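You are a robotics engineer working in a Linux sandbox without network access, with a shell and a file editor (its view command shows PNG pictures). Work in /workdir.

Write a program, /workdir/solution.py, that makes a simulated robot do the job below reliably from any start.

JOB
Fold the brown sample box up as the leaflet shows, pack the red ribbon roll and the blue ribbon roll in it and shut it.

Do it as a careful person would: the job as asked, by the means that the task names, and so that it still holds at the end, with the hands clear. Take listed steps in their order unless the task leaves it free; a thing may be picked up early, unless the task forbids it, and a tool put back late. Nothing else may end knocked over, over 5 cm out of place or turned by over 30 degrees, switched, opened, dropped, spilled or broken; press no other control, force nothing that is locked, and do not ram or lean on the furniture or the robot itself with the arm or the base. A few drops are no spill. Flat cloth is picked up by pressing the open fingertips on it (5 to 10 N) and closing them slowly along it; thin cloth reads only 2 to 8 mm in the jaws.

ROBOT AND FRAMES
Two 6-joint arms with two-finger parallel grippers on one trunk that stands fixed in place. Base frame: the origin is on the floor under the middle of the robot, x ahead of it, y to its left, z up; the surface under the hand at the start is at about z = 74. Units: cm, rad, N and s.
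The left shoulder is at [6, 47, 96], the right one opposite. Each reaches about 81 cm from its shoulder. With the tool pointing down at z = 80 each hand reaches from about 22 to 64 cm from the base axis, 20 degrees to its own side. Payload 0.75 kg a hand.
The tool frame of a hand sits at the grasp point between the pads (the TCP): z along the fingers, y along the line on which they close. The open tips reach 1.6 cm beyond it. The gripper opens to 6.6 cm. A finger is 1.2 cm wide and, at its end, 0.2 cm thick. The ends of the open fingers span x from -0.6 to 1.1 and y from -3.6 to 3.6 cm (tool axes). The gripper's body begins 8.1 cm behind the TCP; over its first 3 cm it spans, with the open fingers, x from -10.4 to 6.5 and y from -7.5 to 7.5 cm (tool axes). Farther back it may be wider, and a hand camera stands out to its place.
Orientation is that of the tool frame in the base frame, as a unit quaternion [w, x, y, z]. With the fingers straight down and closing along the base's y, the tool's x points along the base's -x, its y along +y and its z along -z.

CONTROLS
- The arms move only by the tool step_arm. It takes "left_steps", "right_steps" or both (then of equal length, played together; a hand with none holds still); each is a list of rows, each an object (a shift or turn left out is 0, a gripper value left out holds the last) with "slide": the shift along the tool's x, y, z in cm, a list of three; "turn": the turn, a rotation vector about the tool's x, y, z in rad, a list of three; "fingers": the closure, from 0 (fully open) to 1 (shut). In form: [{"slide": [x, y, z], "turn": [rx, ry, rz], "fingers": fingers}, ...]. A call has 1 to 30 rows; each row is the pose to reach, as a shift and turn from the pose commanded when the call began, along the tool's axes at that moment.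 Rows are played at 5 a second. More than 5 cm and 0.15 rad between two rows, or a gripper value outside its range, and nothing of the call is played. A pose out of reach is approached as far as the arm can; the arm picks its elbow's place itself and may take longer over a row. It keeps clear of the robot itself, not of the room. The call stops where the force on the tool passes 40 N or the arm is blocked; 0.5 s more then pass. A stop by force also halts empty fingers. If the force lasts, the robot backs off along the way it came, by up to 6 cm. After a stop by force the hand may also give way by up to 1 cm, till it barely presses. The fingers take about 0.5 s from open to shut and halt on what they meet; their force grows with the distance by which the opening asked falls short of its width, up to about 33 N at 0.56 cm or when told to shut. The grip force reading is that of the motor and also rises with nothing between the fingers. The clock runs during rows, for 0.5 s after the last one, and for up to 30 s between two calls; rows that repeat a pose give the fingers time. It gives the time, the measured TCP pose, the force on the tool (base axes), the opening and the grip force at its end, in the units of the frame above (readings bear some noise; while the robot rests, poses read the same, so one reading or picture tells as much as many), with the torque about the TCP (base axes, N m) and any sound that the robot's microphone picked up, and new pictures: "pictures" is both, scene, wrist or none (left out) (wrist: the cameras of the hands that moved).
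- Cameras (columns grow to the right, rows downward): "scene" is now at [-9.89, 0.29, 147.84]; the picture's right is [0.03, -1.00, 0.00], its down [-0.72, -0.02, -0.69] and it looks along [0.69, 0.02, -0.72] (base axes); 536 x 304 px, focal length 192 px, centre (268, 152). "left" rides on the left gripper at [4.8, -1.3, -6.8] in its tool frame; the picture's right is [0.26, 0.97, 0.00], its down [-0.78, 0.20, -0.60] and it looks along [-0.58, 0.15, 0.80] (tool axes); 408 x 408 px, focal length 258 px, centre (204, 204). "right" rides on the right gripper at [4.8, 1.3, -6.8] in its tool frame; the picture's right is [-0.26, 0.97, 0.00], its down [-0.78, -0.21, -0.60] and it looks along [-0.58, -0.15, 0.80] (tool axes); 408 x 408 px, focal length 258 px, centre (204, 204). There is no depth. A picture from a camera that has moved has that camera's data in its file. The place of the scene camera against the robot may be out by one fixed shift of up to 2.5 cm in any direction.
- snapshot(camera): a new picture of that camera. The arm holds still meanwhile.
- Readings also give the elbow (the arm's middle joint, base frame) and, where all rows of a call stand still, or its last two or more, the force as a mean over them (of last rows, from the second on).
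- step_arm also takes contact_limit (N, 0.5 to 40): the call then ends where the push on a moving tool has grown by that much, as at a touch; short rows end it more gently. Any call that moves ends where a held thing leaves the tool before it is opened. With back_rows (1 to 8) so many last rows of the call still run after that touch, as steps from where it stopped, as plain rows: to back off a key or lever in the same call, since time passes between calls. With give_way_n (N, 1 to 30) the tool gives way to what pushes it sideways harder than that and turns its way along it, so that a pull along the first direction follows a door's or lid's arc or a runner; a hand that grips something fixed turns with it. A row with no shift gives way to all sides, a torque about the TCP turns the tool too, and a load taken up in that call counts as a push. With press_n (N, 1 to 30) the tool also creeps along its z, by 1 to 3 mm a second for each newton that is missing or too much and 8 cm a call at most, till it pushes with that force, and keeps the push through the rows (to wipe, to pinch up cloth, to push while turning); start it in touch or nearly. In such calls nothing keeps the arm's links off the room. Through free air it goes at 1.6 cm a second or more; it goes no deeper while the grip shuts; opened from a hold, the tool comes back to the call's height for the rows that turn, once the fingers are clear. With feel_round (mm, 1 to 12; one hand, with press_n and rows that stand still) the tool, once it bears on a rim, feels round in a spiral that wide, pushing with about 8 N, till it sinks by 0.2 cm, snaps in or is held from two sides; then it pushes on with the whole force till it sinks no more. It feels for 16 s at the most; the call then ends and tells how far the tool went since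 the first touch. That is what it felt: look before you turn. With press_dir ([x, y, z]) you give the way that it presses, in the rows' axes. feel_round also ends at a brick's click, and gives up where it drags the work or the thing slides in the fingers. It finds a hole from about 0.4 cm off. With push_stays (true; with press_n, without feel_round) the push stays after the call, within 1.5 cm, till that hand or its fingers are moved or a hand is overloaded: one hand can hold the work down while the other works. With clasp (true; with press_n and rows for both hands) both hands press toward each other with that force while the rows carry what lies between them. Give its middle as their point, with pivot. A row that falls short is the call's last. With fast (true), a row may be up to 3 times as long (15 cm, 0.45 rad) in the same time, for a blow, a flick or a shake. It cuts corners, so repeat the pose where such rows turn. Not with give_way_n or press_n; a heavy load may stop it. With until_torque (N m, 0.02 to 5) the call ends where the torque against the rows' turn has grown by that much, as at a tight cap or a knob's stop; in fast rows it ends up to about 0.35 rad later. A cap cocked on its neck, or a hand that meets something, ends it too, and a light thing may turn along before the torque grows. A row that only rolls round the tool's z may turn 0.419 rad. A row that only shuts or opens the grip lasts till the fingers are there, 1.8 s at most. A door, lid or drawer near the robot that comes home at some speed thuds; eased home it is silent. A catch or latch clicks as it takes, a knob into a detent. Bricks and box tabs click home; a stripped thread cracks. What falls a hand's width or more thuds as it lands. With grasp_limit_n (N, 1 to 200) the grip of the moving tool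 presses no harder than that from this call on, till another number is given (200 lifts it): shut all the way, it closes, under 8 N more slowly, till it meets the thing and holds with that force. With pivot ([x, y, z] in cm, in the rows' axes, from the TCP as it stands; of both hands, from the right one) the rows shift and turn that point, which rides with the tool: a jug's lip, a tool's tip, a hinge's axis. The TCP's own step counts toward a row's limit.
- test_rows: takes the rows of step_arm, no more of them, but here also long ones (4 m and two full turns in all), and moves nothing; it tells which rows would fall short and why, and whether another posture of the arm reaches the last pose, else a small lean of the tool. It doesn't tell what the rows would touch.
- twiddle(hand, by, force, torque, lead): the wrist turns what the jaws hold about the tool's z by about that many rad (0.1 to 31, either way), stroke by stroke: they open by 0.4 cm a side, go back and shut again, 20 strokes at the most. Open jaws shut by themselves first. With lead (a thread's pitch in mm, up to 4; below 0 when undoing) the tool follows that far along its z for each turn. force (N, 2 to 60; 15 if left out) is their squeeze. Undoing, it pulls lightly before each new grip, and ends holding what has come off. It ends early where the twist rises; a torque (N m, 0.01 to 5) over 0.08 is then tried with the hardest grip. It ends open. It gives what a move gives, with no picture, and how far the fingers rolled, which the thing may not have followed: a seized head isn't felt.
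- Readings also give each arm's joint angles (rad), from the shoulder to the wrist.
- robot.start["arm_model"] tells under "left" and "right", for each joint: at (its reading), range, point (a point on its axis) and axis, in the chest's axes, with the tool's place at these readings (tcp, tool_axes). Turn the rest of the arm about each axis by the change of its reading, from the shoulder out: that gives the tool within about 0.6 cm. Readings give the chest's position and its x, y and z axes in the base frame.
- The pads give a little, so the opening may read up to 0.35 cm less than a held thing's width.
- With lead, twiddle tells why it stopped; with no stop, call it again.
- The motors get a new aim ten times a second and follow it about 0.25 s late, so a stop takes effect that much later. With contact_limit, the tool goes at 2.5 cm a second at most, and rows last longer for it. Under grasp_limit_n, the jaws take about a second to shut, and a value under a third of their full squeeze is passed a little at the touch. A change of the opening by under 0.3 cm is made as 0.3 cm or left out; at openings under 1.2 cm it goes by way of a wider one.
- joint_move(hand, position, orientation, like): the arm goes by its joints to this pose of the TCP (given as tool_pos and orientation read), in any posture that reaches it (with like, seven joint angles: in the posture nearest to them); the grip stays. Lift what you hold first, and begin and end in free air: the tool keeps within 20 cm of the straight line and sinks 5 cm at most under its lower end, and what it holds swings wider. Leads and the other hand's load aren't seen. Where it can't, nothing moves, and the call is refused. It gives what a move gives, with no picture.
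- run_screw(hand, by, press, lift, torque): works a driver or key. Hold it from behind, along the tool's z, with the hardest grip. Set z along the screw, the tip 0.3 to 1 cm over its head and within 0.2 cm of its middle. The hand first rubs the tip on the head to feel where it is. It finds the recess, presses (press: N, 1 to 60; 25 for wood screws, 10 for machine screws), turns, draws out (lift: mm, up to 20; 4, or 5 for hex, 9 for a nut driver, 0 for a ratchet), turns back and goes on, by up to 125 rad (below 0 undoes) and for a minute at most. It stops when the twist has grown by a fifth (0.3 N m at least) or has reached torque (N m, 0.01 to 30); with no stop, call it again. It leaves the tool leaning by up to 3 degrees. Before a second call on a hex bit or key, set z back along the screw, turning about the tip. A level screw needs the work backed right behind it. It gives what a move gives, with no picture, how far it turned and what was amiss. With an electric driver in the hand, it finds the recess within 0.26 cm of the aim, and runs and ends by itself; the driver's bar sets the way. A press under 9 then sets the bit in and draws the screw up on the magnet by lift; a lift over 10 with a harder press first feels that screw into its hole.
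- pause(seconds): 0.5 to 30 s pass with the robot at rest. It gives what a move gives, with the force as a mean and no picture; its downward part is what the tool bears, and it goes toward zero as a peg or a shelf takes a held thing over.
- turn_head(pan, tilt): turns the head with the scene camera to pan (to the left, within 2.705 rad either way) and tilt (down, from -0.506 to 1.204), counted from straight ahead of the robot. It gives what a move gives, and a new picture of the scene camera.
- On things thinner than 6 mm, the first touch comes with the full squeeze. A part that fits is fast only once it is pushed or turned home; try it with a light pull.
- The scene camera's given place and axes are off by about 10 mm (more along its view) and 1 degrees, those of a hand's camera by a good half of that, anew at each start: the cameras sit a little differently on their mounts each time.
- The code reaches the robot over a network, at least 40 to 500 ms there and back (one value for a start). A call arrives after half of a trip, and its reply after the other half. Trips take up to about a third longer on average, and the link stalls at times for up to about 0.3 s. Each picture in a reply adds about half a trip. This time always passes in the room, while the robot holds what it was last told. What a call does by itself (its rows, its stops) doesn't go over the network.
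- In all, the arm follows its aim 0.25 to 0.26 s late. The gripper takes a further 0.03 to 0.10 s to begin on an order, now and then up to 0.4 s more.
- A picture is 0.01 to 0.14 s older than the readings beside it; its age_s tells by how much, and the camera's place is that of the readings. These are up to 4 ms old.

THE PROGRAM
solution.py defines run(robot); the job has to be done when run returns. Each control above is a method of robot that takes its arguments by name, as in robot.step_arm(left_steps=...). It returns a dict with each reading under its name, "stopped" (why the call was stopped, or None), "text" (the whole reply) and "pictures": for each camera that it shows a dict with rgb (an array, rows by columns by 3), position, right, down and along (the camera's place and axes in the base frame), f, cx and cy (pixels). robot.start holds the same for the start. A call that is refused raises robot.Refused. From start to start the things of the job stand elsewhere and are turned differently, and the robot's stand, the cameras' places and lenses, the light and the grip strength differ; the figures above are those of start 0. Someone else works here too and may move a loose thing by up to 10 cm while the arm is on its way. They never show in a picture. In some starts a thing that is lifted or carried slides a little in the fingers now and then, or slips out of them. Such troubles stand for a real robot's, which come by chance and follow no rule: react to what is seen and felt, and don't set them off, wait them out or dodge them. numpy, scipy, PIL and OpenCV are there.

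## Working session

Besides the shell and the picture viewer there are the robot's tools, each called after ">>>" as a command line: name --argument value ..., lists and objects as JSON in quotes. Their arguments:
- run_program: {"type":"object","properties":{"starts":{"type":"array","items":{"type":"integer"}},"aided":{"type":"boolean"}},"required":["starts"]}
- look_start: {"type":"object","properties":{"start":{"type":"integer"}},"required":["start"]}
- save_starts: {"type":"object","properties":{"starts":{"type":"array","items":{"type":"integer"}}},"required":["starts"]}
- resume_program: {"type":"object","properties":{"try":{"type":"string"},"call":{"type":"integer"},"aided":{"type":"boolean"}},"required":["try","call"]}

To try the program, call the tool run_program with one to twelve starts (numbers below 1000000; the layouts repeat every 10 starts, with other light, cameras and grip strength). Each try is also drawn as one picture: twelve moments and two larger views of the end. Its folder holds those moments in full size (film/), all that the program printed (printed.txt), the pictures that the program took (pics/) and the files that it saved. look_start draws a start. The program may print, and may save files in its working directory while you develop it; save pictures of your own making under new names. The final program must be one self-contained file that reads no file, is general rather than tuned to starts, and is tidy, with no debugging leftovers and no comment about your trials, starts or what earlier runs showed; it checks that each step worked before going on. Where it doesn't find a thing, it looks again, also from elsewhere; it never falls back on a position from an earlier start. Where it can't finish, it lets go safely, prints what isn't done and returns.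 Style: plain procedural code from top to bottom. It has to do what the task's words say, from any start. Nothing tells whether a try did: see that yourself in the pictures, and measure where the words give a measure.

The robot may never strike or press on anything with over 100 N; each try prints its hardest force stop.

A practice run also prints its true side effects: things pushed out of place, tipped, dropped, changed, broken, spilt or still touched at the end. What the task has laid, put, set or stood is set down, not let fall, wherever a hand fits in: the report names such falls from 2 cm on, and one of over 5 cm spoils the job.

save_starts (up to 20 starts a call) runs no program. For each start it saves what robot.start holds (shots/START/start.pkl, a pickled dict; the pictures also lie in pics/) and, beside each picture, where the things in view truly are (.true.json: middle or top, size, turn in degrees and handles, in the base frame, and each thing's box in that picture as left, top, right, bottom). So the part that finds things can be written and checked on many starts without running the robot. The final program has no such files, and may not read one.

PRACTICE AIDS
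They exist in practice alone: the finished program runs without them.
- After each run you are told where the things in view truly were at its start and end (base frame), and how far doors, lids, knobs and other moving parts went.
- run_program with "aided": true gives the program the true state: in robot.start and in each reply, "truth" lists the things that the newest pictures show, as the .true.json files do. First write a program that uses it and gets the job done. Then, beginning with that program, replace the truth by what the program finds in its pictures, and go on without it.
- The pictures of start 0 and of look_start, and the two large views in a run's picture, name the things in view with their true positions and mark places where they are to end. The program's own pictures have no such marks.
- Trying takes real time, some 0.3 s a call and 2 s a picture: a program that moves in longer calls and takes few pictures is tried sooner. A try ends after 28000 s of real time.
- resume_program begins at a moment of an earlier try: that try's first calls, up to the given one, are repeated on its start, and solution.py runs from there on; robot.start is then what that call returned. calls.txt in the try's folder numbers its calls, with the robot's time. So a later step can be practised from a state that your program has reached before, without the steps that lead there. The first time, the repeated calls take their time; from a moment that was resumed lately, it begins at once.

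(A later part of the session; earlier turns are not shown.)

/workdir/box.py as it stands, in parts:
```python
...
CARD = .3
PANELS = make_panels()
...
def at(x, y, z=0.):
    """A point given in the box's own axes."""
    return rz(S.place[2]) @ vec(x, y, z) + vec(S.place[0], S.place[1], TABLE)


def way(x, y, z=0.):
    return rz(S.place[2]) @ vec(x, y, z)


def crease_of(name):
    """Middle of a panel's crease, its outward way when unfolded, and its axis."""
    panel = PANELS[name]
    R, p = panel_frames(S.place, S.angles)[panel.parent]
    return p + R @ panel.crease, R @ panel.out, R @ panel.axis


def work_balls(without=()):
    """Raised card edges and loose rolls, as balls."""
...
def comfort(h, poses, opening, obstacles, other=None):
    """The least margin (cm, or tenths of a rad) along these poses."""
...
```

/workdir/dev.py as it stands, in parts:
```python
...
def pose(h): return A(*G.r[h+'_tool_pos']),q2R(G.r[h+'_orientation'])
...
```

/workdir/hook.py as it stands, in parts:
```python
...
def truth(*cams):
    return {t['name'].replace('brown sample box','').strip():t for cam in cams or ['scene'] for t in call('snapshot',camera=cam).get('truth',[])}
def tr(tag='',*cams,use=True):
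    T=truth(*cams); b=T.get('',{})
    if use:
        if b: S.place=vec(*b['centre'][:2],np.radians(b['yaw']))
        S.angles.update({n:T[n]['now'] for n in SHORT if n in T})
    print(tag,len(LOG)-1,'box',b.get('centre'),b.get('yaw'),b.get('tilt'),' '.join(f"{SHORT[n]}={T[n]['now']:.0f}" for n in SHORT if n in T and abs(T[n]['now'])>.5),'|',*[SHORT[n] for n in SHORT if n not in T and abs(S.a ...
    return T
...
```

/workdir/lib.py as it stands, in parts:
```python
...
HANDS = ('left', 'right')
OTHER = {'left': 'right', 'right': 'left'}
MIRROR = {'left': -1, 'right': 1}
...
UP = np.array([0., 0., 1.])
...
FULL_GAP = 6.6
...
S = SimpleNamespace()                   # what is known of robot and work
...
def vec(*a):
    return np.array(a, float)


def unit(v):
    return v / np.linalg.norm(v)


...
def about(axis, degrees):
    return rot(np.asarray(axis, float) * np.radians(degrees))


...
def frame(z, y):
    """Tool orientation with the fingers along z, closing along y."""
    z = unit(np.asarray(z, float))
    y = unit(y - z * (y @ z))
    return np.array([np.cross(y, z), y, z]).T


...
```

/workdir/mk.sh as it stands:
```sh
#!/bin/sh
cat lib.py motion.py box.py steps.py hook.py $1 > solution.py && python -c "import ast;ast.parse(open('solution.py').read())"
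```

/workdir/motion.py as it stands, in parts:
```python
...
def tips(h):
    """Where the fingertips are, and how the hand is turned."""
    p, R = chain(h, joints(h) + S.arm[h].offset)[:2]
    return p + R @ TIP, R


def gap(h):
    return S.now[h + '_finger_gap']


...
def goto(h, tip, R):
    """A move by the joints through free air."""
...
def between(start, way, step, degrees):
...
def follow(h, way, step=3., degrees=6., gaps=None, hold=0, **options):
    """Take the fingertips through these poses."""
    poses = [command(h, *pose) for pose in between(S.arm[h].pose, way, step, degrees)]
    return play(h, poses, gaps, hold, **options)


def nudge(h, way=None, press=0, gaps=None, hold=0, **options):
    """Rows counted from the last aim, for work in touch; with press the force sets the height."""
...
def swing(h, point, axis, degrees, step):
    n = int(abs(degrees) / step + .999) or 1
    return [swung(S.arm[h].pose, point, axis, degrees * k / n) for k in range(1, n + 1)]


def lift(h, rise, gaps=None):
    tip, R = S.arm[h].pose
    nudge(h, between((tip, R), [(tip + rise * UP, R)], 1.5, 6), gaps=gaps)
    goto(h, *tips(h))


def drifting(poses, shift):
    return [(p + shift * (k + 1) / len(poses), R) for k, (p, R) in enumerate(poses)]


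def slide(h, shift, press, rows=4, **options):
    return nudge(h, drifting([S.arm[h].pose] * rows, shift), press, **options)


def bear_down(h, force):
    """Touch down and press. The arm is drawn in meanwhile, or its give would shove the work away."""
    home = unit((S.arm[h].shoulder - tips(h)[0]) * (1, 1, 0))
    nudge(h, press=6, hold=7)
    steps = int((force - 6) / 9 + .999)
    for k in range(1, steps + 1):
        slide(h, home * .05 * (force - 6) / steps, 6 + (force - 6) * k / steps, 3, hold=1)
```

```bash
cd /workdir
cat > steps.py <<'EOF'


# ---------------------------------------------------------------- placing the work within reach

EASY = 1.           # a plan with this margin needs no better place


def park(h):
    tip, R = tips(h)
    home = vec(31, -36 * MIRROR[h], 94)
    if np.linalg.norm(tip - home) > 4:
        goto(h, home, frame(-UP, vec(0, 1, 0)))


def approach(h, tip, R, opening, height=9., stop=1.):
    """From above down to just over that pose."""
    goto(h, tip + height * UP, R)
    return follow(h, [(tip + stop * UP, R)], 1.5, gaps=opening)


def leanings(h, point, leans, turns=(0, 90, 180, 270)):
    """Orientations that point down, and by these angles away from the shoulder."""
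    away = unit((point - S.arm[h].shoulder) * (1, 1, 0))
    for lean in leans:
        for turn in turns:
            yield lean, about(np.cross(away, UP), lean) @ frame(-UP, about(UP, turn) @ away)


def haul(h, shift, press):
    """Drag the pinned card along."""
    goal = tips(h)[0] + shift
    for _ in range(4):
        left = (goal - tips(h)[0]) * (1, 1, 0)
        far = np.linalg.norm(left)
        if far < .8:
            break
        slide(h, left * (1 + .5 / far), press, int(far / .9) + 2, hold=1)


def drag(shift):
    obstacles, choices = work_balls(), []
    for h in HANDS:
        for point in (at(0, 0, CARD), at(0, -3, CARD), at(0, 3, CARD), at(0, 20, CARD)):
            if point @ way(0, 1) < at(0, 8) @ way(0, 1) or S.angles['back wall'] + S.angles['lid'] < 5:
                for lean, R in leanings(h, point, (0, 15, 30)):
                    score = min(comfort(h, [(point, R)], 0, obstacles), 1.5,
                                comfort(h, [(point + shift, R)], 0, obstacles + (*shift, 0)))
                    choices.append((score - lean / 60 - np.linalg.norm(point - at(0, 0)) / 60, h, point, R))
    score, h, point, R = max(choices, key=lambda c: c[0])
    print('drag', shift, h, '%.1f' % score)
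    park(OTHER[h])
    approach(h, point, R, 0)
    bear_down(h, 8)
    before = tips(h)[0]
    haul(h, shift, 8)
    S.place[:2] += (tips(h)[0] - before)[:2]
    lift(h, 9)
    return h


def arrange(planner, *arguments):
    """A plan for the next piece of work; the box is dragged first if it lies awkwardly."""
    plan = planner(*arguments)
    if plan.score >= EASY:
        return plan
    place, best, shift = S.place.copy(), plan.score + .25, None
    grid = [vec(x, y, 0) for x in np.arange(-15, 16, 2.5) for y in np.arange(-15, 16, 2.5)]
    for step in sorted(grid, key=np.linalg.norm)[1:]:
        cost = np.linalg.norm(step) / 40
        if 1.5 - cost <= best:
            break
        if has_room(place, step):
            S.place = place + step
            score = planner(*arguments).score - cost
            if score > best:
                best, shift = score, step
    S.place = place
    if shift is not None:
        look(drag(shift))
        plan = planner(*arguments)
    return plan


def best_of(choices):
    return max(choices, key=lambda c: c.score)


# ---------------------------------------------------------------- raising a panel with one hand
# One fingertip pins the card inside the crease, the other takes the panel's edge, and the hand
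# rolls about the first. Card springs back by a good third, so it takes several strokes.

PIN = 23            # N
ROLL = 36           # degrees


def rest_angle(bent):
    return max(0., .64 * (bent - 10))


def astride(pin, R, out, axis, roll, opening):
    """The hand's pose with one fingertip on the pin point."""
    turn = about(axis, roll)
    return pin + turn @ out * opening / 2, turn @ R


def plan_stroke(name):
    crease, out, axis = crease_of(name)
    width, angle = PANELS[name].width, S.angles[name]
    if name == 'inner wall':
        crease, out, axis = crease_of('wall top')
        width, angle = width + .6, angle + S.angles['wall top']
    flat = angle < 4
    reach = width * np.cos(np.radians(angle)) + CARD / 2 * np.sin(np.radians(angle))
    room = .55 if flat else .7
    inside = min(FULL_GAP - room - reach, 1.5 if flat else width + .7)
    span = min(FULL_GAP, inside + max(reach, .5) + room)
    obstacles, choices = work_balls([name]), []
    for h in HANDS:
        for lean in range(-30, 31, 10):
            for along in (0,) if name == 'inner wall' else (-2, 0, 2):
                for flip in (1, -1):
                    R = about(out, lean) @ frame(-UP, flip * out)
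                    pin = crease + along * axis - inside * out + CARD / 2 * UP
                    poses = (astride(pin - drift * out, R, out, axis, roll, g) for roll, g, drift in
                             ((-5, span, -.5), (0, span, 1.5), (ROLL / 2, span - 1, 2), (ROLL + 2, 3, 3), (ROLL, 3, 0)))
                    score = min(comfort(h, poses, 4, obstacles), 1.5) - (lean / 40) ** 2 - abs(along) / 20
                    choices.append(SimpleNamespace(score=score, h=h, R=R, pin=pin, info=(lean, along, flip)))
    plan = best_of(choices)
    vars(plan).update(out=out, axis=axis, width=width, flat=flat, inside=inside, span=span)
    return plan


def stroke(name, furthest):
    plan = arrange(plan_stroke, name)
    h, R, out, axis, span, inside, flat = plan.h, plan.R, plan.out, plan.axis, plan.span, plan.inside, plan.flat
    arm = S.arm[h]
    print('stroke', name, '%.1f' % plan.score, h, plan.info, 'a %.1f' % inside)

    def finger(side, pose=None):
        tip, turned = pose or arm.pose
        return tip + side * turned @ R.T @ out * gap(h) / 2

    def rolled(pose):
        return np.degrees(np.arcsin((pose[1] @ R.T @ out)[2] / np.cross(axis, out)[2]))

    def moment():
        return S.now[h + '_moment'] @ axis

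    def trace(path, press, hold=0):
        """Keep the pinning fingertip still through these rolls and openings."""
        point, lead = finger(-1), rolled(arm.pose) - rolled(tips(h))
        poses = [astride(point, R, out, axis, roll + lead, g) for roll, g in path]
        return nudge(h, poses, press, [g for _, g in path], hold)

    park(OTHER[h])
    approach(h, *astride(plan.pin, R, out, axis, -5 if flat else 1, span), span)
    bear_down(h, PIN)
    if flat:
        first = moment()
        for _ in range(10):
            nudge(h, swing(h, finger(1), axis, .6, 1), PIN, hold=1)
            if moment() < first - .04 * PIN:
                break
    landed = finger(-1, tips(h))
    slide(h, -(.4 if flat else 1.4) * out, PIN, gaps=.62 * inside, hold=3, grasp_limit_n=13)
    start = finger(-1, tips(h))
    for _ in range(7):
        slide(h, -.8 * out, PIN, 3, hold=1)
        if (start - finger(-1, tips(h))) @ out > .3:
            break
    for _ in range(5):
        step = min(13, ROLL - rolled(tips(h)))
        if step < 2 or flat and gap(h) < plan.width - 1.5:
            break
        nudge(h, drifting(swing(h, finger(-1), axis, step, 1.5 if flat else 2.5), -.045 * step * out), PIN)
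    back = []
    if furthest > 140 and inside > plan.width:
        radius = inside * np.sin(np.radians(ROLL))
        for angle in np.radians(np.linspace(90 + ROLL, furthest, 9)[1:]):
            across = inside + radius * np.cos(angle) + CARD / 2 * np.sin(angle)
            rise = radius * np.sin(angle) - CARD / 2 * np.cos(angle) - CARD / 2
            back.insert(0, (np.degrees(np.arctan2(rise, across)), np.hypot(rise, across)))
        trace(back[::-1], PIN + 3, 20)
        back = back[1::2]
    else:
        nudge(h, press=PIN, hold=10)
    print('   t%.0f g%.2f' % (rolled(tips(h)), gap(h)))
    slide(h, 1.5 * out, 7, hold=1)
    trace(back + list(np.linspace(back[-1] if back else (rolled(tips(h)), gap(h)), (3, span), 17)[1:]), 7)
    haul(h, out * ((landed - finger(-1, tips(h))) @ out), 7)
    lift(h, 9)
    return h


# ---------------------------------------------------------------- the ears

def plan_ear(name):
    """One fingertip pins the floor in the corner; the other goes round it and takes the ear along."""
    side, end = (1 if 'right' in name else -1), (1 if 'back' in name else -1)
    corner, u, v = at(7.6 * side, 7.85 * end, CARD), way(-side, 0), way(0, end)
    angle = S.angles[name]
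    outward = 5 * np.cos(np.radians(S.angles[PANELS[name].parent]))

    def behind(degrees, radius, off):
        s, c = np.sin(np.radians(degrees)), np.cos(np.radians(degrees))
        return corner + (radius * s - off * c) * u + (radius * c + off * s) * v

    first = behind(angle, 2.8, 1.6 + outward * np.cos(np.radians(angle)))
    across = (corner + 1.7 * u - first) @ u
    pin = corner + 1.7 * u + max((first - corner) @ v - np.sqrt(6.55 ** 2 - across ** 2), -4.5) * v
    furthest = np.degrees(np.arctan2(1.7, (pin - corner) @ v)) - 14
    path = [first] + [behind(a, 3.2, .4) for a in np.linspace(angle, furthest, 8)]
    obstacles, choices = work_balls(), []
    for h in HANDS:
        for flip in (1, -1):
            poses, gaps = [], []
            for point in path:
                out = unit(point - pin)
                gaps.append(min(FULL_GAP, np.linalg.norm(point - pin)))
                poses.append(astride(pin, frame(-UP, flip * out), out, np.cross(out, UP), 5, gaps[-1]))
            score = min(comfort(h, poses[::2], 5, obstacles), 1.5)
            choices.append(SimpleNamespace(score=score, h=h, poses=poses, gaps=gaps, furthest=furthest))
    return best_of(choices)


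def fold_ear(name):
    plan = arrange(plan_ear, name)
    h = plan.h
    print('ear', name, '%.1f' % plan.score, h, '%.0f' % plan.furthest, np.array(plan.gaps))
    park(OTHER[h])
    approach(h, *plan.poses[0], plan.gaps[0], 10)
    bear_down(h, 18)
    shift = S.arm[h].pose[0] - plan.poses[0][0]
    poses, gaps = [], []
    for k in range(1, len(plan.poses)):
        part = between(plan.poses[k - 1], [plan.poses[k]], .3, 6)
        poses += [(tip + shift, R) for tip, R in part]
        gaps += list(np.linspace(plan.gaps[k - 1], plan.gaps[k], len(part) + 1)[1:])
    nudge(h, poses, 18, gaps, 15, grasp_limit_n=12)
    print('    ', gap(h), truth(h).get(name, {}).get('now'))
    back = max(k for k, g in enumerate(gaps) if g > min(5, max(gaps)) - .1)
    nudge(h, poses[back:][::-1], 8, gaps[back:][::-1])
    lift(h, 9)
    return h
EOF
cat >> hook.py <<'EOF'
def look(h): tr('   look',h,'scene')
def has_room(place,step):
    p=place+step
    return 32<p[0]<48 and -22<p[1]<8
EOF
cat > x4.py <<'EOF'
def test():
    S.angles.update({'left side':75,'right side':78})
    S.rolls={1:vec(35.3,30),2:vec(47.2,32.2)}
    tr('start')
    for name in ('left front ear','right front ear','left back ear','right back ear'):
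        for k in range(2):
            look(fold_ear(name))
            if S.angles[name]>72: break
    for k in range(3):
        look(stroke('inner wall',135))
EOF
./mk.sh x4.py; sed -n 186,190p runs/032_start1/calls.txt
```

```text
186 327.9 s joint_move
187 328.1 s snapshot
188 328.5 s snapshot
189 330.5 s joint_move
190 332.7 s joint_move
```

>>> resume_program --try "032_start1" --call 188 --aided true

```text
start 1: the program ran to its end; ended at 649 s after 175 calls; force stops 2, the hardest at 40 N; side effects: none; picture: runs/033_start1/film.png
truly, at the start (base frame, cm): brown sample box middle [45.9, 3.9, 74.1], turned -178.0 degrees; ribbon roll middle [35.3, 30.0, 74.9], turned -91.0 degrees; brown sample box inside top [45.9, 3.8, 74.3], turned -178.0 degrees; ribbon roll middle [47.2, 32.2, 74.9], turned -73.0 degrees; brown sample box right front ear middle [35.4, 14.3, 74.1], turned to -0.0 degrees (shut 90.0, open 0.0); brown sample box inner wall middle [45.3, 20.1, 74.1], turned to 0.0 degrees (shut 90.0, open 0.0); brown sample box wall top middle [45.4, 17.3, 74.1], turned to -0.0 degrees (shut 90.0, open 0.0); brown sample box front wall middle [45.5, 14.6, 74.1], turned to -0.0 degrees (shut 90.0, open 0.0); brown sample box lid flap middle [47.2, -26.4, 74.1], turned to 0.0 degrees (shut 90.0, open 0.0); brown sample box right side middle [35.8, 3.5, 74.1], turned to -0.0 degrees (shut 90.0, open 0.0); brown sample box left front ear middle [55.6, 15.1, 74.1], turned to -0.0 degrees (shut 90.0, open 0.0); loom cam middle [45.8, -99.5, 74.6], turned 25.0 degrees
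truly, at the end (base frame, cm): brown sample box middle [39.5, -26.3, 74.2], turned -173.0 degrees; ribbon roll middle [35.3, 30.0, 74.9], turned -91.0 degrees; brown sample box inside top [39.5, -26.5, 74.3], turned -173.0 degrees; ribbon roll middle [47.2, 32.2, 74.9], turned -73.0 degrees; brown sample box inner wall middle [37.6, -10.5, 75.2], turned to 26.7 degrees (shut 90.0, open 0.0); brown sample box wall top middle [37.9, -13.0, 74.2], turned to -0.8 degrees (shut 90.0, open 0.0); brown sample box front wall middle [38.2, -15.7, 74.2], turned to -0.1 degrees (shut 90.0, open 0.0); brown sample box right front ear middle [32.5, -18.3, 77.5], turned to 71.3 degrees (shut 90.0, open 0.0); brown sample box left front ear middle [44.5, -16.2, 77.3], turned to 57.3 degrees (shut 90.0, open 0.0); brown sample box right side middle [31.0, -27.3, 76.4], turned to 67.9 degrees (shut 90.0, open 0.0); brown sample box left side middle [47.9, -25.3, 76.5], turned to 70.9 degrees (shut 90.0, open 0.0); brown sample box right back ear middle [34.5, -35.2, 77.4], turned to 81.0 degrees (shut 90.0, open 0.0); brown sample box left back ear middle [46.7, -34.6, 77.3], turned to 61.4 degrees (shut 90.0, open 0.0); brown sample box back wall middle [40.8, -36.8, 74.1], turned to 0.1 degrees (shut 90.0, open 0.0); brown sample box lid middle [42.0, -46.9, 74.1], turned to -0.0 degrees (shut 90.0, open 0.0); box leaflet middle [75.4, 0.4, 87.3], turned -85.0 degrees
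truly, parts that move: brown sample box right front ear turns from 90 (shut) to 0 (open) degrees: -0 at the start, -3.5 to 127.3 on the way, 71.3 at the end; brown sample box inner wall turns from 90 (shut) to 0 (open) degrees: 0 at the start, -0.6 to 56.6 on the way, 26.7 at the end; brown sample box wall top turns from 90 (shut) to 0 (open) degrees: -0 at the start, -4.9 to 13.7 on the way, -0.8 at the end; brown sample box front wall turns from 90 (shut) to 0 (open) degrees: -0 at the start, -3 to 0.8 on the way, -0.1 at the end; brown sample box lid flap turns from 90 (shut) to 0 (open) degrees: 0 at the start, 0 to 0.1 on the way, 0.1 at the end; brown sample box right side turns from 90 (shut) to 0 (open) degrees: -0 at the start, -0 to 136.2 on the way, 67.9 at the end; brown sample box left front ear turns from 90 (shut) to 0 (open) degrees: -0 at the start, -3 to 123.3 on the way, 57.3 at the end; brown sample box back wall turns from 90 (shut) to 0 (open) degrees: 0 at the start, -0.3 to 0.4 on the way, 0.1 at the end
start 1 box [41.3, -11.4, 74.1] -174.0 0 LS=75 RS=78 LFE=-1 RFE=-1 LBE=-1 RBE=-1 |
drag [ 0.  -2.5  0. ] right 1.5
   look 12 box [42.0, -14.4, 74.1] -173.0 0 LS=75 RS=78 LFE=-1 RFE=-1 RBE=-1 | LBE
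ear left front ear 1.2 right 124 [6.55 5.53 5.2  4.76 4.2  3.54 2.81 2.03 1.25]
     1.27 104.6
   look 25 box [45.8, -16.3, 74.1] -146.0 0 LS=72 RS=77 LFE=59 RFE=-1 LBE=-1 RBE=-1 |
ear left front ear 1.2 right 137 [6.55 5.11 4.66 4.18 3.65 3.09 2.5  1.89 1.26]
     1.23 123.3
   look 38 box [45.7, -16.7, 74.1] -145.0 0 LS=70 RS=77 LFE=71 RFE=-1 LBE=-1 | RBE
ear right front ear 1.2 right 126 [6.55 5.67 5.35 4.89 4.32 3.64 2.88 2.05 1.21]
     1.2 127.3
   look 51 box [45.2, -17.6, 74.1] -149.0 0 LS=70 RS=72 LFE=71 RFE=73 LBE=-1 WT=1 | RBE
ear left back ear 1.3 right 116 [6.55 5.09 4.77 4.35 3.84 3.27 2.65 2.01 1.41]
STOP 57 step_arm stopped in row 25 (right hand): the held thing left the tool; the commanded pose is now the measured one
     1.4 90.1
   look 63 box [49.3, -12.1, 74.1] 166.0 0 LS=72 RS=72 LFE=70 RFE=72 LBE=48 RBE=-1 WT=1 |
ear left back ear 1.3 right 132 [6.55 5.04 4.61 4.13 3.6  3.04 2.44 1.81 1.16]
STOP 69 step_arm stopped in row 21 (right hand): the held thing left the tool; the commanded pose is now the measured one
     1.15 117.9
   look 75 box [49.8, -11.8, 74.1] 161.0 0 LS=71 RS=72 LFE=70 LBE=62 RBE=-1 WT=1 | RFE
ear right back ear 1.3 right 119 [6.55 5.27 4.94 4.51 3.99 3.38 2.71 2.01 1.34]
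     1.6 123.9
   look 88 box [48.2, -10.4, 74.1] 172.0 0 LS=71 RS=68 LFE=70 LBE=62 RBE=72 | RFE
ear right back ear 1.3 right 141 [6.55 5.12 4.67 4.19 3.68 3.15 2.6  2.05 1.51]
     1.43 143.4
   look 100 box [47.7, -10.4, 74.1] 173.0 0 LS=71 RS=68 LFE=70 LBE=62 RBE=82 | RFE
drag [-10. -10.   0.] right 1.5
   look 110 box [37.8, -20.2, 74.2] 177.0 0 LS=71 RS=68 LFE=70 RFE=72 LBE=62 RBE=81 |
stroke inner wall 1.1 right (10, 0, 1) a 0.7
   t25 g0.20
   look 130 box [37.8, -20.9, 74.2] 178.0 0 LS=71 RS=68 LFE=68 RFE=71 LBE=62 RBE=81 WT=1 IW=-1 |
stroke inner wall 1.1 right (10, 0, 1) a 0.7
STOP 146 step_arm stopped in row 11 (right hand): the force on the tool passed its limit at 40 N (the readings are from after the stop); the commanded pose is now the measured one
   t36 g5.78
   look 154 box [38.7, -25.5, 74.2] -178.0 0 LS=71 RS=68 LFE=57 RFE=71 LBE=62 RBE=81 FW=-1 WT=-1 IW=14 |
stroke inner wall 1.4 right (10, 0, 1) a 0.6
   t36 g5.10
   look 175 box [39.5, -26.3, 74.2] -173.0 0 LS=71 RS=68 LFE=57 RFE=71 LBE=61 RBE=81 WT=-1 IW=27 |
```

```bash
cd /workdir && ls && wc -l lib.py motion.py box.py steps.py hook.py && cat lib.py
```

```text
an.py
ba.py
box.py
cal.py
dev.py
e1.py
e2.py
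e3.py
e4.py
e5.py
e6.py
e7.py
fing.py
hook.py
k1.py
lib.py
mk.sh
mont.py
motion.py
pics
runs
shots
solution.py
start0
steps.py
t1.py
top.py
tpl.pkl
tru.py
v
vw.py
x1.py
x2.py
x3.py
x4.py
  153 lib.py
  134 motion.py
   98 box.py
  244 steps.py
   44 hook.py
  673 total
from types import SimpleNamespace

import cv2
import numpy as np
from scipy.optimize import least_squares
from scipy.spatial.transform import Rotation

HANDS = ('left', 'right')
OTHER = {'left': 'right', 'right': 'left'}
MIRROR = {'left': -1, 'right': 1}
TABLE = 74.0
UP = np.array([0., 0., 1.])
TIP = np.array([.39, 0., 1.6])          # midway between the fingertips, tool frame
FULL_GAP = 6.6
SAG = np.radians([.3, .16, .17, .3, .3, 0])         # give of each joint per N m
DRAG = np.radians([.22, .75, .55, .3, .3, .35])     # lag of each joint from friction
S = SimpleNamespace()                   # what is known of robot and work


class GiveUp(Exception):
    pass


# ---------------------------------------------------------------- geometry

def vec(*a):
    return np.array(a, float)


def unit(v):
    return v / np.linalg.norm(v)


def rot(v):
    return cv2.Rodrigues(np.asarray(v, float))[0]


def rotvec(R):
    return Rotation.from_matrix(R).as_rotvec()


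def about(axis, degrees):
    return rot(np.asarray(axis, float) * np.radians(degrees))


def rz(a):
    c, s = np.cos(a), np.sin(a)
    return np.array([[c, -s, 0], [s, c, 0], [0, 0, 1]])


def ry(a):
    c, s = np.cos(a), np.sin(a)
    return np.array([[c, 0, s], [0, 1, 0], [-s, 0, c]])


def frame(z, y):
    """Tool orientation with the fingers along z, closing along y."""
    z = unit(np.asarray(z, float))
    y = unit(y - z * (y @ z))
    return np.array([np.cross(y, z), y, z]).T


# ---------------------------------------------------------------- arm model

def read_arm(model):
    point, at = np.array(model['point']), model['at']
    upper, fore = point[3] - point[1], point[5] - point[3]
    radial = np.cross(model['axis'][1], UP)
    return SimpleNamespace(
        shoulder=point[1] + np.round(S.now['chest position']),
        upper=np.linalg.norm(upper), fore=np.linalg.norm(fore),
        hand=np.linalg.norm(model['tcp'] - point[5]),
        bend=np.arctan2(upper @ radial, upper[2]) - at[1],
        limits=np.delete(model['range'], 2, 0), offset=np.zeros(6), gap=FULL_GAP)


def chain(h, q):
    """TCP, orientation, and a point on each joint's axis with that axis."""
    arm, s = S.arm[h], MIRROR[h]
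    waist = rz(s * q[0])
    fore = waist @ ry(q[1] + q[2])
    rolled = fore @ rz(s * q[3])
    R = rolled @ ry(q[4]) @ rz(s * q[5])
    elbow = arm.shoulder + arm.upper * (waist @ ry(q[1] + arm.bend))[:, 2]
    wrist = elbow + arm.fore * fore[:, 2]
    points = np.array([arm.shoulder, arm.shoulder, elbow, wrist, wrist, wrist])
    axes = np.array([s * UP, waist[:, 1], waist[:, 1], s * fore[:, 2], rolled[:, 1], s * R[:, 2]])
    return wrist + arm.hand * R[:, 2], R, points, axes


def solve(h, tip, R):
    """Joint angles that put the fingertips there, or None if too far."""
    arm, s = S.arm[h], MIRROR[h]
    w = tip - R @ TIP - arm.hand * R[:, 2] - arm.shoulder
    d = np.linalg.norm(w)
    if not 8 < d < arm.upper + arm.fore:
        return None
    azimuth, line = np.arctan2(w[1], w[0]), np.arccos(w[2] / d)
    a1 = line - np.arccos((d * d + arm.upper ** 2 - arm.fore ** 2) / (2 * d * arm.upper))
    a2 = line + np.arccos((d * d + arm.fore ** 2 - arm.upper ** 2) / (2 * d * arm.fore))
    m = (rz(azimuth) @ ry(a2)).T @ R
    return vec(s * azimuth, a1 - arm.bend, a2 - a1 + arm.bend, s * np.arctan2(m[1, 2], m[0, 2]),
               np.arccos(np.clip(m[2, 2], -1, 1)), s * np.arctan2(m[2, 1], -m[2, 0]))


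def ease(h, q):
    """How far (rad) the posture is from a joint's end, a stretched elbow or a straight wrist."""
    if q is None:
        return -1.
    low, high = S.arm[h].limits.T
    return min((q - low).min(), (high - q).min(), (q[2] - .3) / 2, q[4] - .2)


def weight_torque(h, q):
    p, R, points, axes = chain(h, q)
    masses = ((.8, .3 * points[1] + .7 * points[2], 1), (.32, .75 * points[2] + .25 * points[3], 2),
              (.41, .22 * points[2] + .78 * points[3], 3), (.12, points[4], 4),
              (.55, p - 11 * R[:, 2] - 1.5 * R[:, 0], 5))
    torque = np.zeros(6)
    for mass, centre, last in masses:
        moment = np.cross(centre - points[:last + 1], -.0981 * mass * UP)
        torque[:last + 1] += (moment * axes[:last + 1]).sum(1)
    return torque


def hand_balls(gap):
    """The hand as balls (x, y, z, radius) in the tool frame."""
    balls = [(0, y, -9.8, 1.9) for y in (-6, -4, -2, 0, 2, 4, 6)]
    balls += [(0, 0, z, 3.3) for z in (-13, -16.5, -20)]
    balls += [(-4.5, 0, -12, 2.6), (-7.7, 0, -11, 3), (2.5, 0, -9.5, 2.2), (4.8, 0, -8.2, 2.5)]
    for s in (-1, 1):
        balls += [(x, s * (gap / 2 + y), z, r) for x, y, z, r in
                  ((.3, .6, -.2, .9), (.2, 1.1, -2, 1.4), (.1, 1.5, -4.2, 1.8), (0, 1.8, -6.8, 2.1))]
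    return np.array(balls, float)


def arm_balls(h, q, gap):
    p, R, points, _ = chain(h, q)
    hand = hand_balls(gap)
    hand[:, :3] = hand[:, :3] @ R.T + p
    fore = [(*(points[3] + k * (points[2] - points[3])), 3) for k in (.15, .3, .45, .6)]
    return np.vstack([hand, fore])


def ball_gap(a, b):
    return (np.linalg.norm(a[:, None, :3] - b[None, :, :3], axis=2) - a[:, None, 3] - b[None, :, 3]).min()


def room_gap(balls):
    """Clearance of a hand, fingers aside, from the table and from the robot's deck."""
    body = balls[balls[:, 3] > 1.85]
    deck = np.hypot(np.maximum(body[:, 0] - 18, 0), np.maximum(body[:, 2] - 83, 0))
    return (np.minimum(body[:, 2] - TABLE, deck) - body[:, 3]).min()
```

```bash
cd /workdir && cat motion.py box.py
```

```text
# ---------------------------------------------------------------- moving

def call(name, **arguments):
    reply = getattr(S.robot, name)(**arguments)
    if 't' in reply:
        S.now = reply
    return reply


def joints(h):
    return np.delete(S.now[h + '_joint angles'], 2)


def tips(h):
    """Where the fingertips are, and how the hand is turned."""
    p, R = chain(h, joints(h) + S.arm[h].offset)[:2]
    return p + R @ TIP, R


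def gap(h):
    return S.now[h + '_finger_gap']


def push(h):
    return S.now[h + '_force'][2]


def take_stock(h):
    """Start afresh from the measured pose."""
    arm = S.arm[h]
    arm.q, arm.lag, arm.pose = joints(h), np.zeros(6), tips(h)
    arm.sent = chain(h, arm.q)[:2]


def command(h, tip, R):
    """The pose to ask for so that the soft arm gets its fingertips there."""
    arm = S.arm[h]
    q = solve(h, tip, R)
    if q is None:
        raise GiveUp('a place is out of reach of the %s arm' % h)
    q = q - arm.offset
    arm.lag = np.clip(arm.lag + (q - arm.q) / .002, -1, 1)
    arm.q, arm.pose = q, (tip, R)
    return chain(h, q - SAG * weight_torque(h, q) + DRAG * arm.lag)[:2]


def goto(h, tip, R):
    """A move by the joints through free air."""
    arm = S.arm[h]
    arm.sent = p, turned = command(h, tip, R)
    reply = call('joint_move', hand=h, position=p.tolist(), like=np.insert(arm.q, 2, 0).tolist(),
                 orientation=np.roll(Rotation.from_matrix(turned).as_quat(), 1).tolist())
    if reply['stopped']:
        take_stock(h)


def between(start, way, step, degrees):
    poses, (p0, R0) = [], start
    for p, R in way:
        turn = rotvec(R0.T @ R)
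        n = int(max(np.linalg.norm(p - p0) / step, np.degrees(np.linalg.norm(turn)) / degrees) + .999) or 1
        poses += [(p0 + (p - p0) * k / n, R0 @ rot(turn * k / n)) for k in range(1, n + 1)]
        p0, R0 = p, R
    return poses


def play(h, poses, gaps, hold, press=0, **options):
    """Send commanded poses as rows; False if the robot stopped them."""
    arm = S.arm[h]
    gaps = np.broadcast_to(arm.gap if gaps is None else gaps, len(poses))
    rows = list(zip(poses, gaps))
    rows += rows[-1:] * hold
    for first in range(0, len(rows), 30):
        (p0, R0), part = arm.sent, rows[first:first + 30]
        steps = [{'slide': (R0.T @ (p - p0)).tolist(), 'turn': rotvec(R0.T @ R).tolist(),
                  'fingers': float(np.clip(1 - g / FULL_GAP, 0, 1))} for (p, R), g in part]
        if press:
            options.update(press_n=float(press), press_dir=(tips(h)[1].T @ -UP).tolist())
        arm.sent, arm.gap = part[-1]
        if call('step_arm', **{h + '_steps': steps}, **options)['stopped']:
            take_stock(h)
            return False
    return True


def follow(h, way, step=3., degrees=6., gaps=None, hold=0, **options):
    """Take the fingertips through these poses."""
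    poses = [command(h, *pose) for pose in between(S.arm[h].pose, way, step, degrees)]
    return play(h, poses, gaps, hold, **options)


def nudge(h, way=None, press=0, gaps=None, hold=0, **options):
    """Rows counted from the last aim, for work in touch; with press the force sets the height."""
    arm = S.arm[h]
    (tip0, R0), (p0, sent) = arm.pose, arm.sent
    way = way or [arm.pose]
    poses = [(p0 + sent @ R0.T @ (tip - tip0 - (R - R0) @ TIP), sent @ R0.T @ R) for tip, R in way]
    arm.pose = way[-1]
    return play(h, poses, gaps, hold, press, **options)


def swung(pose, point, axis, degrees):
    turn = about(axis, degrees)
    return point + turn @ (pose[0] - point), turn @ pose[1]


def swing(h, point, axis, degrees, step):
    n = int(abs(degrees) / step + .999) or 1
    return [swung(S.arm[h].pose, point, axis, degrees * k / n) for k in range(1, n + 1)]


def lift(h, rise, gaps=None):
    tip, R = S.arm[h].pose
    nudge(h, between((tip, R), [(tip + rise * UP, R)], 1.5, 6), gaps=gaps)
    goto(h, *tips(h))


def drifting(poses, shift):
    return [(p + shift * (k + 1) / len(poses), R) for k, (p, R) in enumerate(poses)]


def slide(h, shift, press, rows=4, **options):
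    return nudge(h, drifting([S.arm[h].pose] * rows, shift), press, **options)


def bear_down(h, force):
    """Touch down and press. The arm is drawn in meanwhile, or its give would shove the work away."""
    home = unit((S.arm[h].shoulder - tips(h)[0]) * (1, 1, 0))
    nudge(h, press=6, hold=7)
    steps = int((force - 6) / 9 + .999)
    for k in range(1, steps + 1):
        slide(h, home * .05 * (force - 6) / steps, 6 + (force - 6) * k / steps, 3, hold=1)


# ---------------------------------------------------------------- the box

def mirrored(half):
    return half + [(-x, y) for x, y in half[::-1]]


def make_panels():
    """The blank: x across, y towards the lid. Each panel has a parent, a point on its crease,
    the way it sticks out from there, and an outline."""
    panels = {
        'floor': (None, (0, 0), (0, 0), mirrored([(7.6, -8.15), (7.6, 8.15)])),
        'front wall': ('floor', (0, -8.15), (0, -1), mirrored([(7.7, -13.1), (7.7, -8.15)])),
        'wall top': ('front wall', (0, -13.1), (0, -1), mirrored([(7.45, -13.75), (7.45, -13.1)])),
        'inner wall': ('wall top', (0, -13.75), (0, -1), mirrored([(7.1, -18.5), (7.39, -13.75)])),
        'back wall': ('floor', (0, 8.15), (0, 1), mirrored([(7.7, 8.15), (7.7, 13.05)])),
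        'lid': ('back wall', (0, 13.05), (0, 1), mirrored([(7.3, 13.05), (7.3, 28.3)])),
        'lid flap': ('lid', (0, 28.3), (0, 1), mirrored([(6.82, 28.3), (5.55, 32.69)]))}
    for name, s in (('right', 1), ('left', -1)):
        side = name + ' side'
        for key, parent, crease, out, outline in (
                (side, 'floor', (7.6, 0), (1, 0), [(7.6, -7.85), (12.6, -7.85), (12.6, 7.85), (7.6, 7.85)]),
                (name + ' front ear', side, (10.15, -7.85), (0, -1),
                 [(7.9, -13.83), (11.41, -13.83), (12.4, -11.83), (12.4, -7.85), (7.9, -7.85)]),
                (name + ' back ear', side, (10.15, 7.85), (0, 1),
                 [(7.9, 7.85), (12.4, 7.85), (12.4, 11.58), (11.41, 13.58), (7.9, 13.58)]),
                (name + ' lid wing', 'lid', (7.3, 22.3), (1, 0),
                 [(7.3, 13.6), (8.2, 14.1), (9, 14.68), (10, 15.9), (11.32, 18.31), (11.32, 26.3), (7.3, 27.9)])):
            panels[key] = (parent, (s * crease[0], crease[1]), (s * out[0], out[1]),
                           [(s * x, y) for x, y in outline][::s])
    for name, (parent, crease, out, outline) in panels.items():
        crease, out = vec(*crease, CARD / 2), vec(*out, 0)
        outline = np.array([(x, y, CARD / 2) for x, y in outline])
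        panels[name] = SimpleNamespace(parent=parent, crease=crease, out=out, axis=np.cross(out, UP),
                                       outline=outline, width=((outline - crease) @ out).max())
    return panels


CARD = .3
PANELS = make_panels()


def panel_frames(place, angles):
    """Turn and shift that take each panel from the flat blank to where it is."""
    frames = {'floor': (rz(place[2]), vec(place[0], place[1], TABLE))}
    for name, panel in PANELS.items():
        if panel.parent:
            R, p = frames[panel.parent]
            fold = about(panel.axis, angles[name])
            frames[name] = R @ fold, p + R @ (panel.crease - fold @ panel.crease)
    return frames


def at(x, y, z=0.):
    """A point given in the box's own axes."""
    return rz(S.place[2]) @ vec(x, y, z) + vec(S.place[0], S.place[1], TABLE)


def way(x, y, z=0.):
    return rz(S.place[2]) @ vec(x, y, z)


def crease_of(name):
    """Middle of a panel's crease, its outward way when unfolded, and its axis."""
    panel = PANELS[name]
    R, p = panel_frames(S.place, S.angles)[panel.parent]
    return p + R @ panel.crease, R @ panel.out, R @ panel.axis


def work_balls(without=()):
    """Raised card edges and loose rolls, as balls."""
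    points = []
    for name, (R, p) in panel_frames(S.place, S.angles).items():
        if name not in without:
            corners = PANELS[name].outline @ R.T + p
            for a, b in zip(corners, np.roll(corners, 1, 0)):
                points += list(np.linspace(a, b, int(np.linalg.norm(b - a) / 2) + 2))
    balls = [(*p, .2) for p in points if p[2] > TABLE + .8]
    return np.array(balls + [(*p, TABLE, 3.2) for p in S.rolls.values()] + [(0, 0, 0, 0)])


def comfort(h, poses, opening, obstacles, other=None):
    """The least margin (cm, or tenths of a rad) along these poses."""
    least, last = 9., None
    for pose in poses:
        q = solve(h, *pose)
        least = min(least, 10 * ease(h, q))
        if least < 0:
            return least
        if last is not None and np.abs(q - last).max() > 1.6:
            return -1.
        last = q
        balls = arm_balls(h, q, opening)
        least = min(least, room_gap(balls), ball_gap(balls[balls[:, 3] > 1.85], obstacles))
        if other is not None:
            least = min(least, ball_gap(balls, other) - 1)
    return least
```

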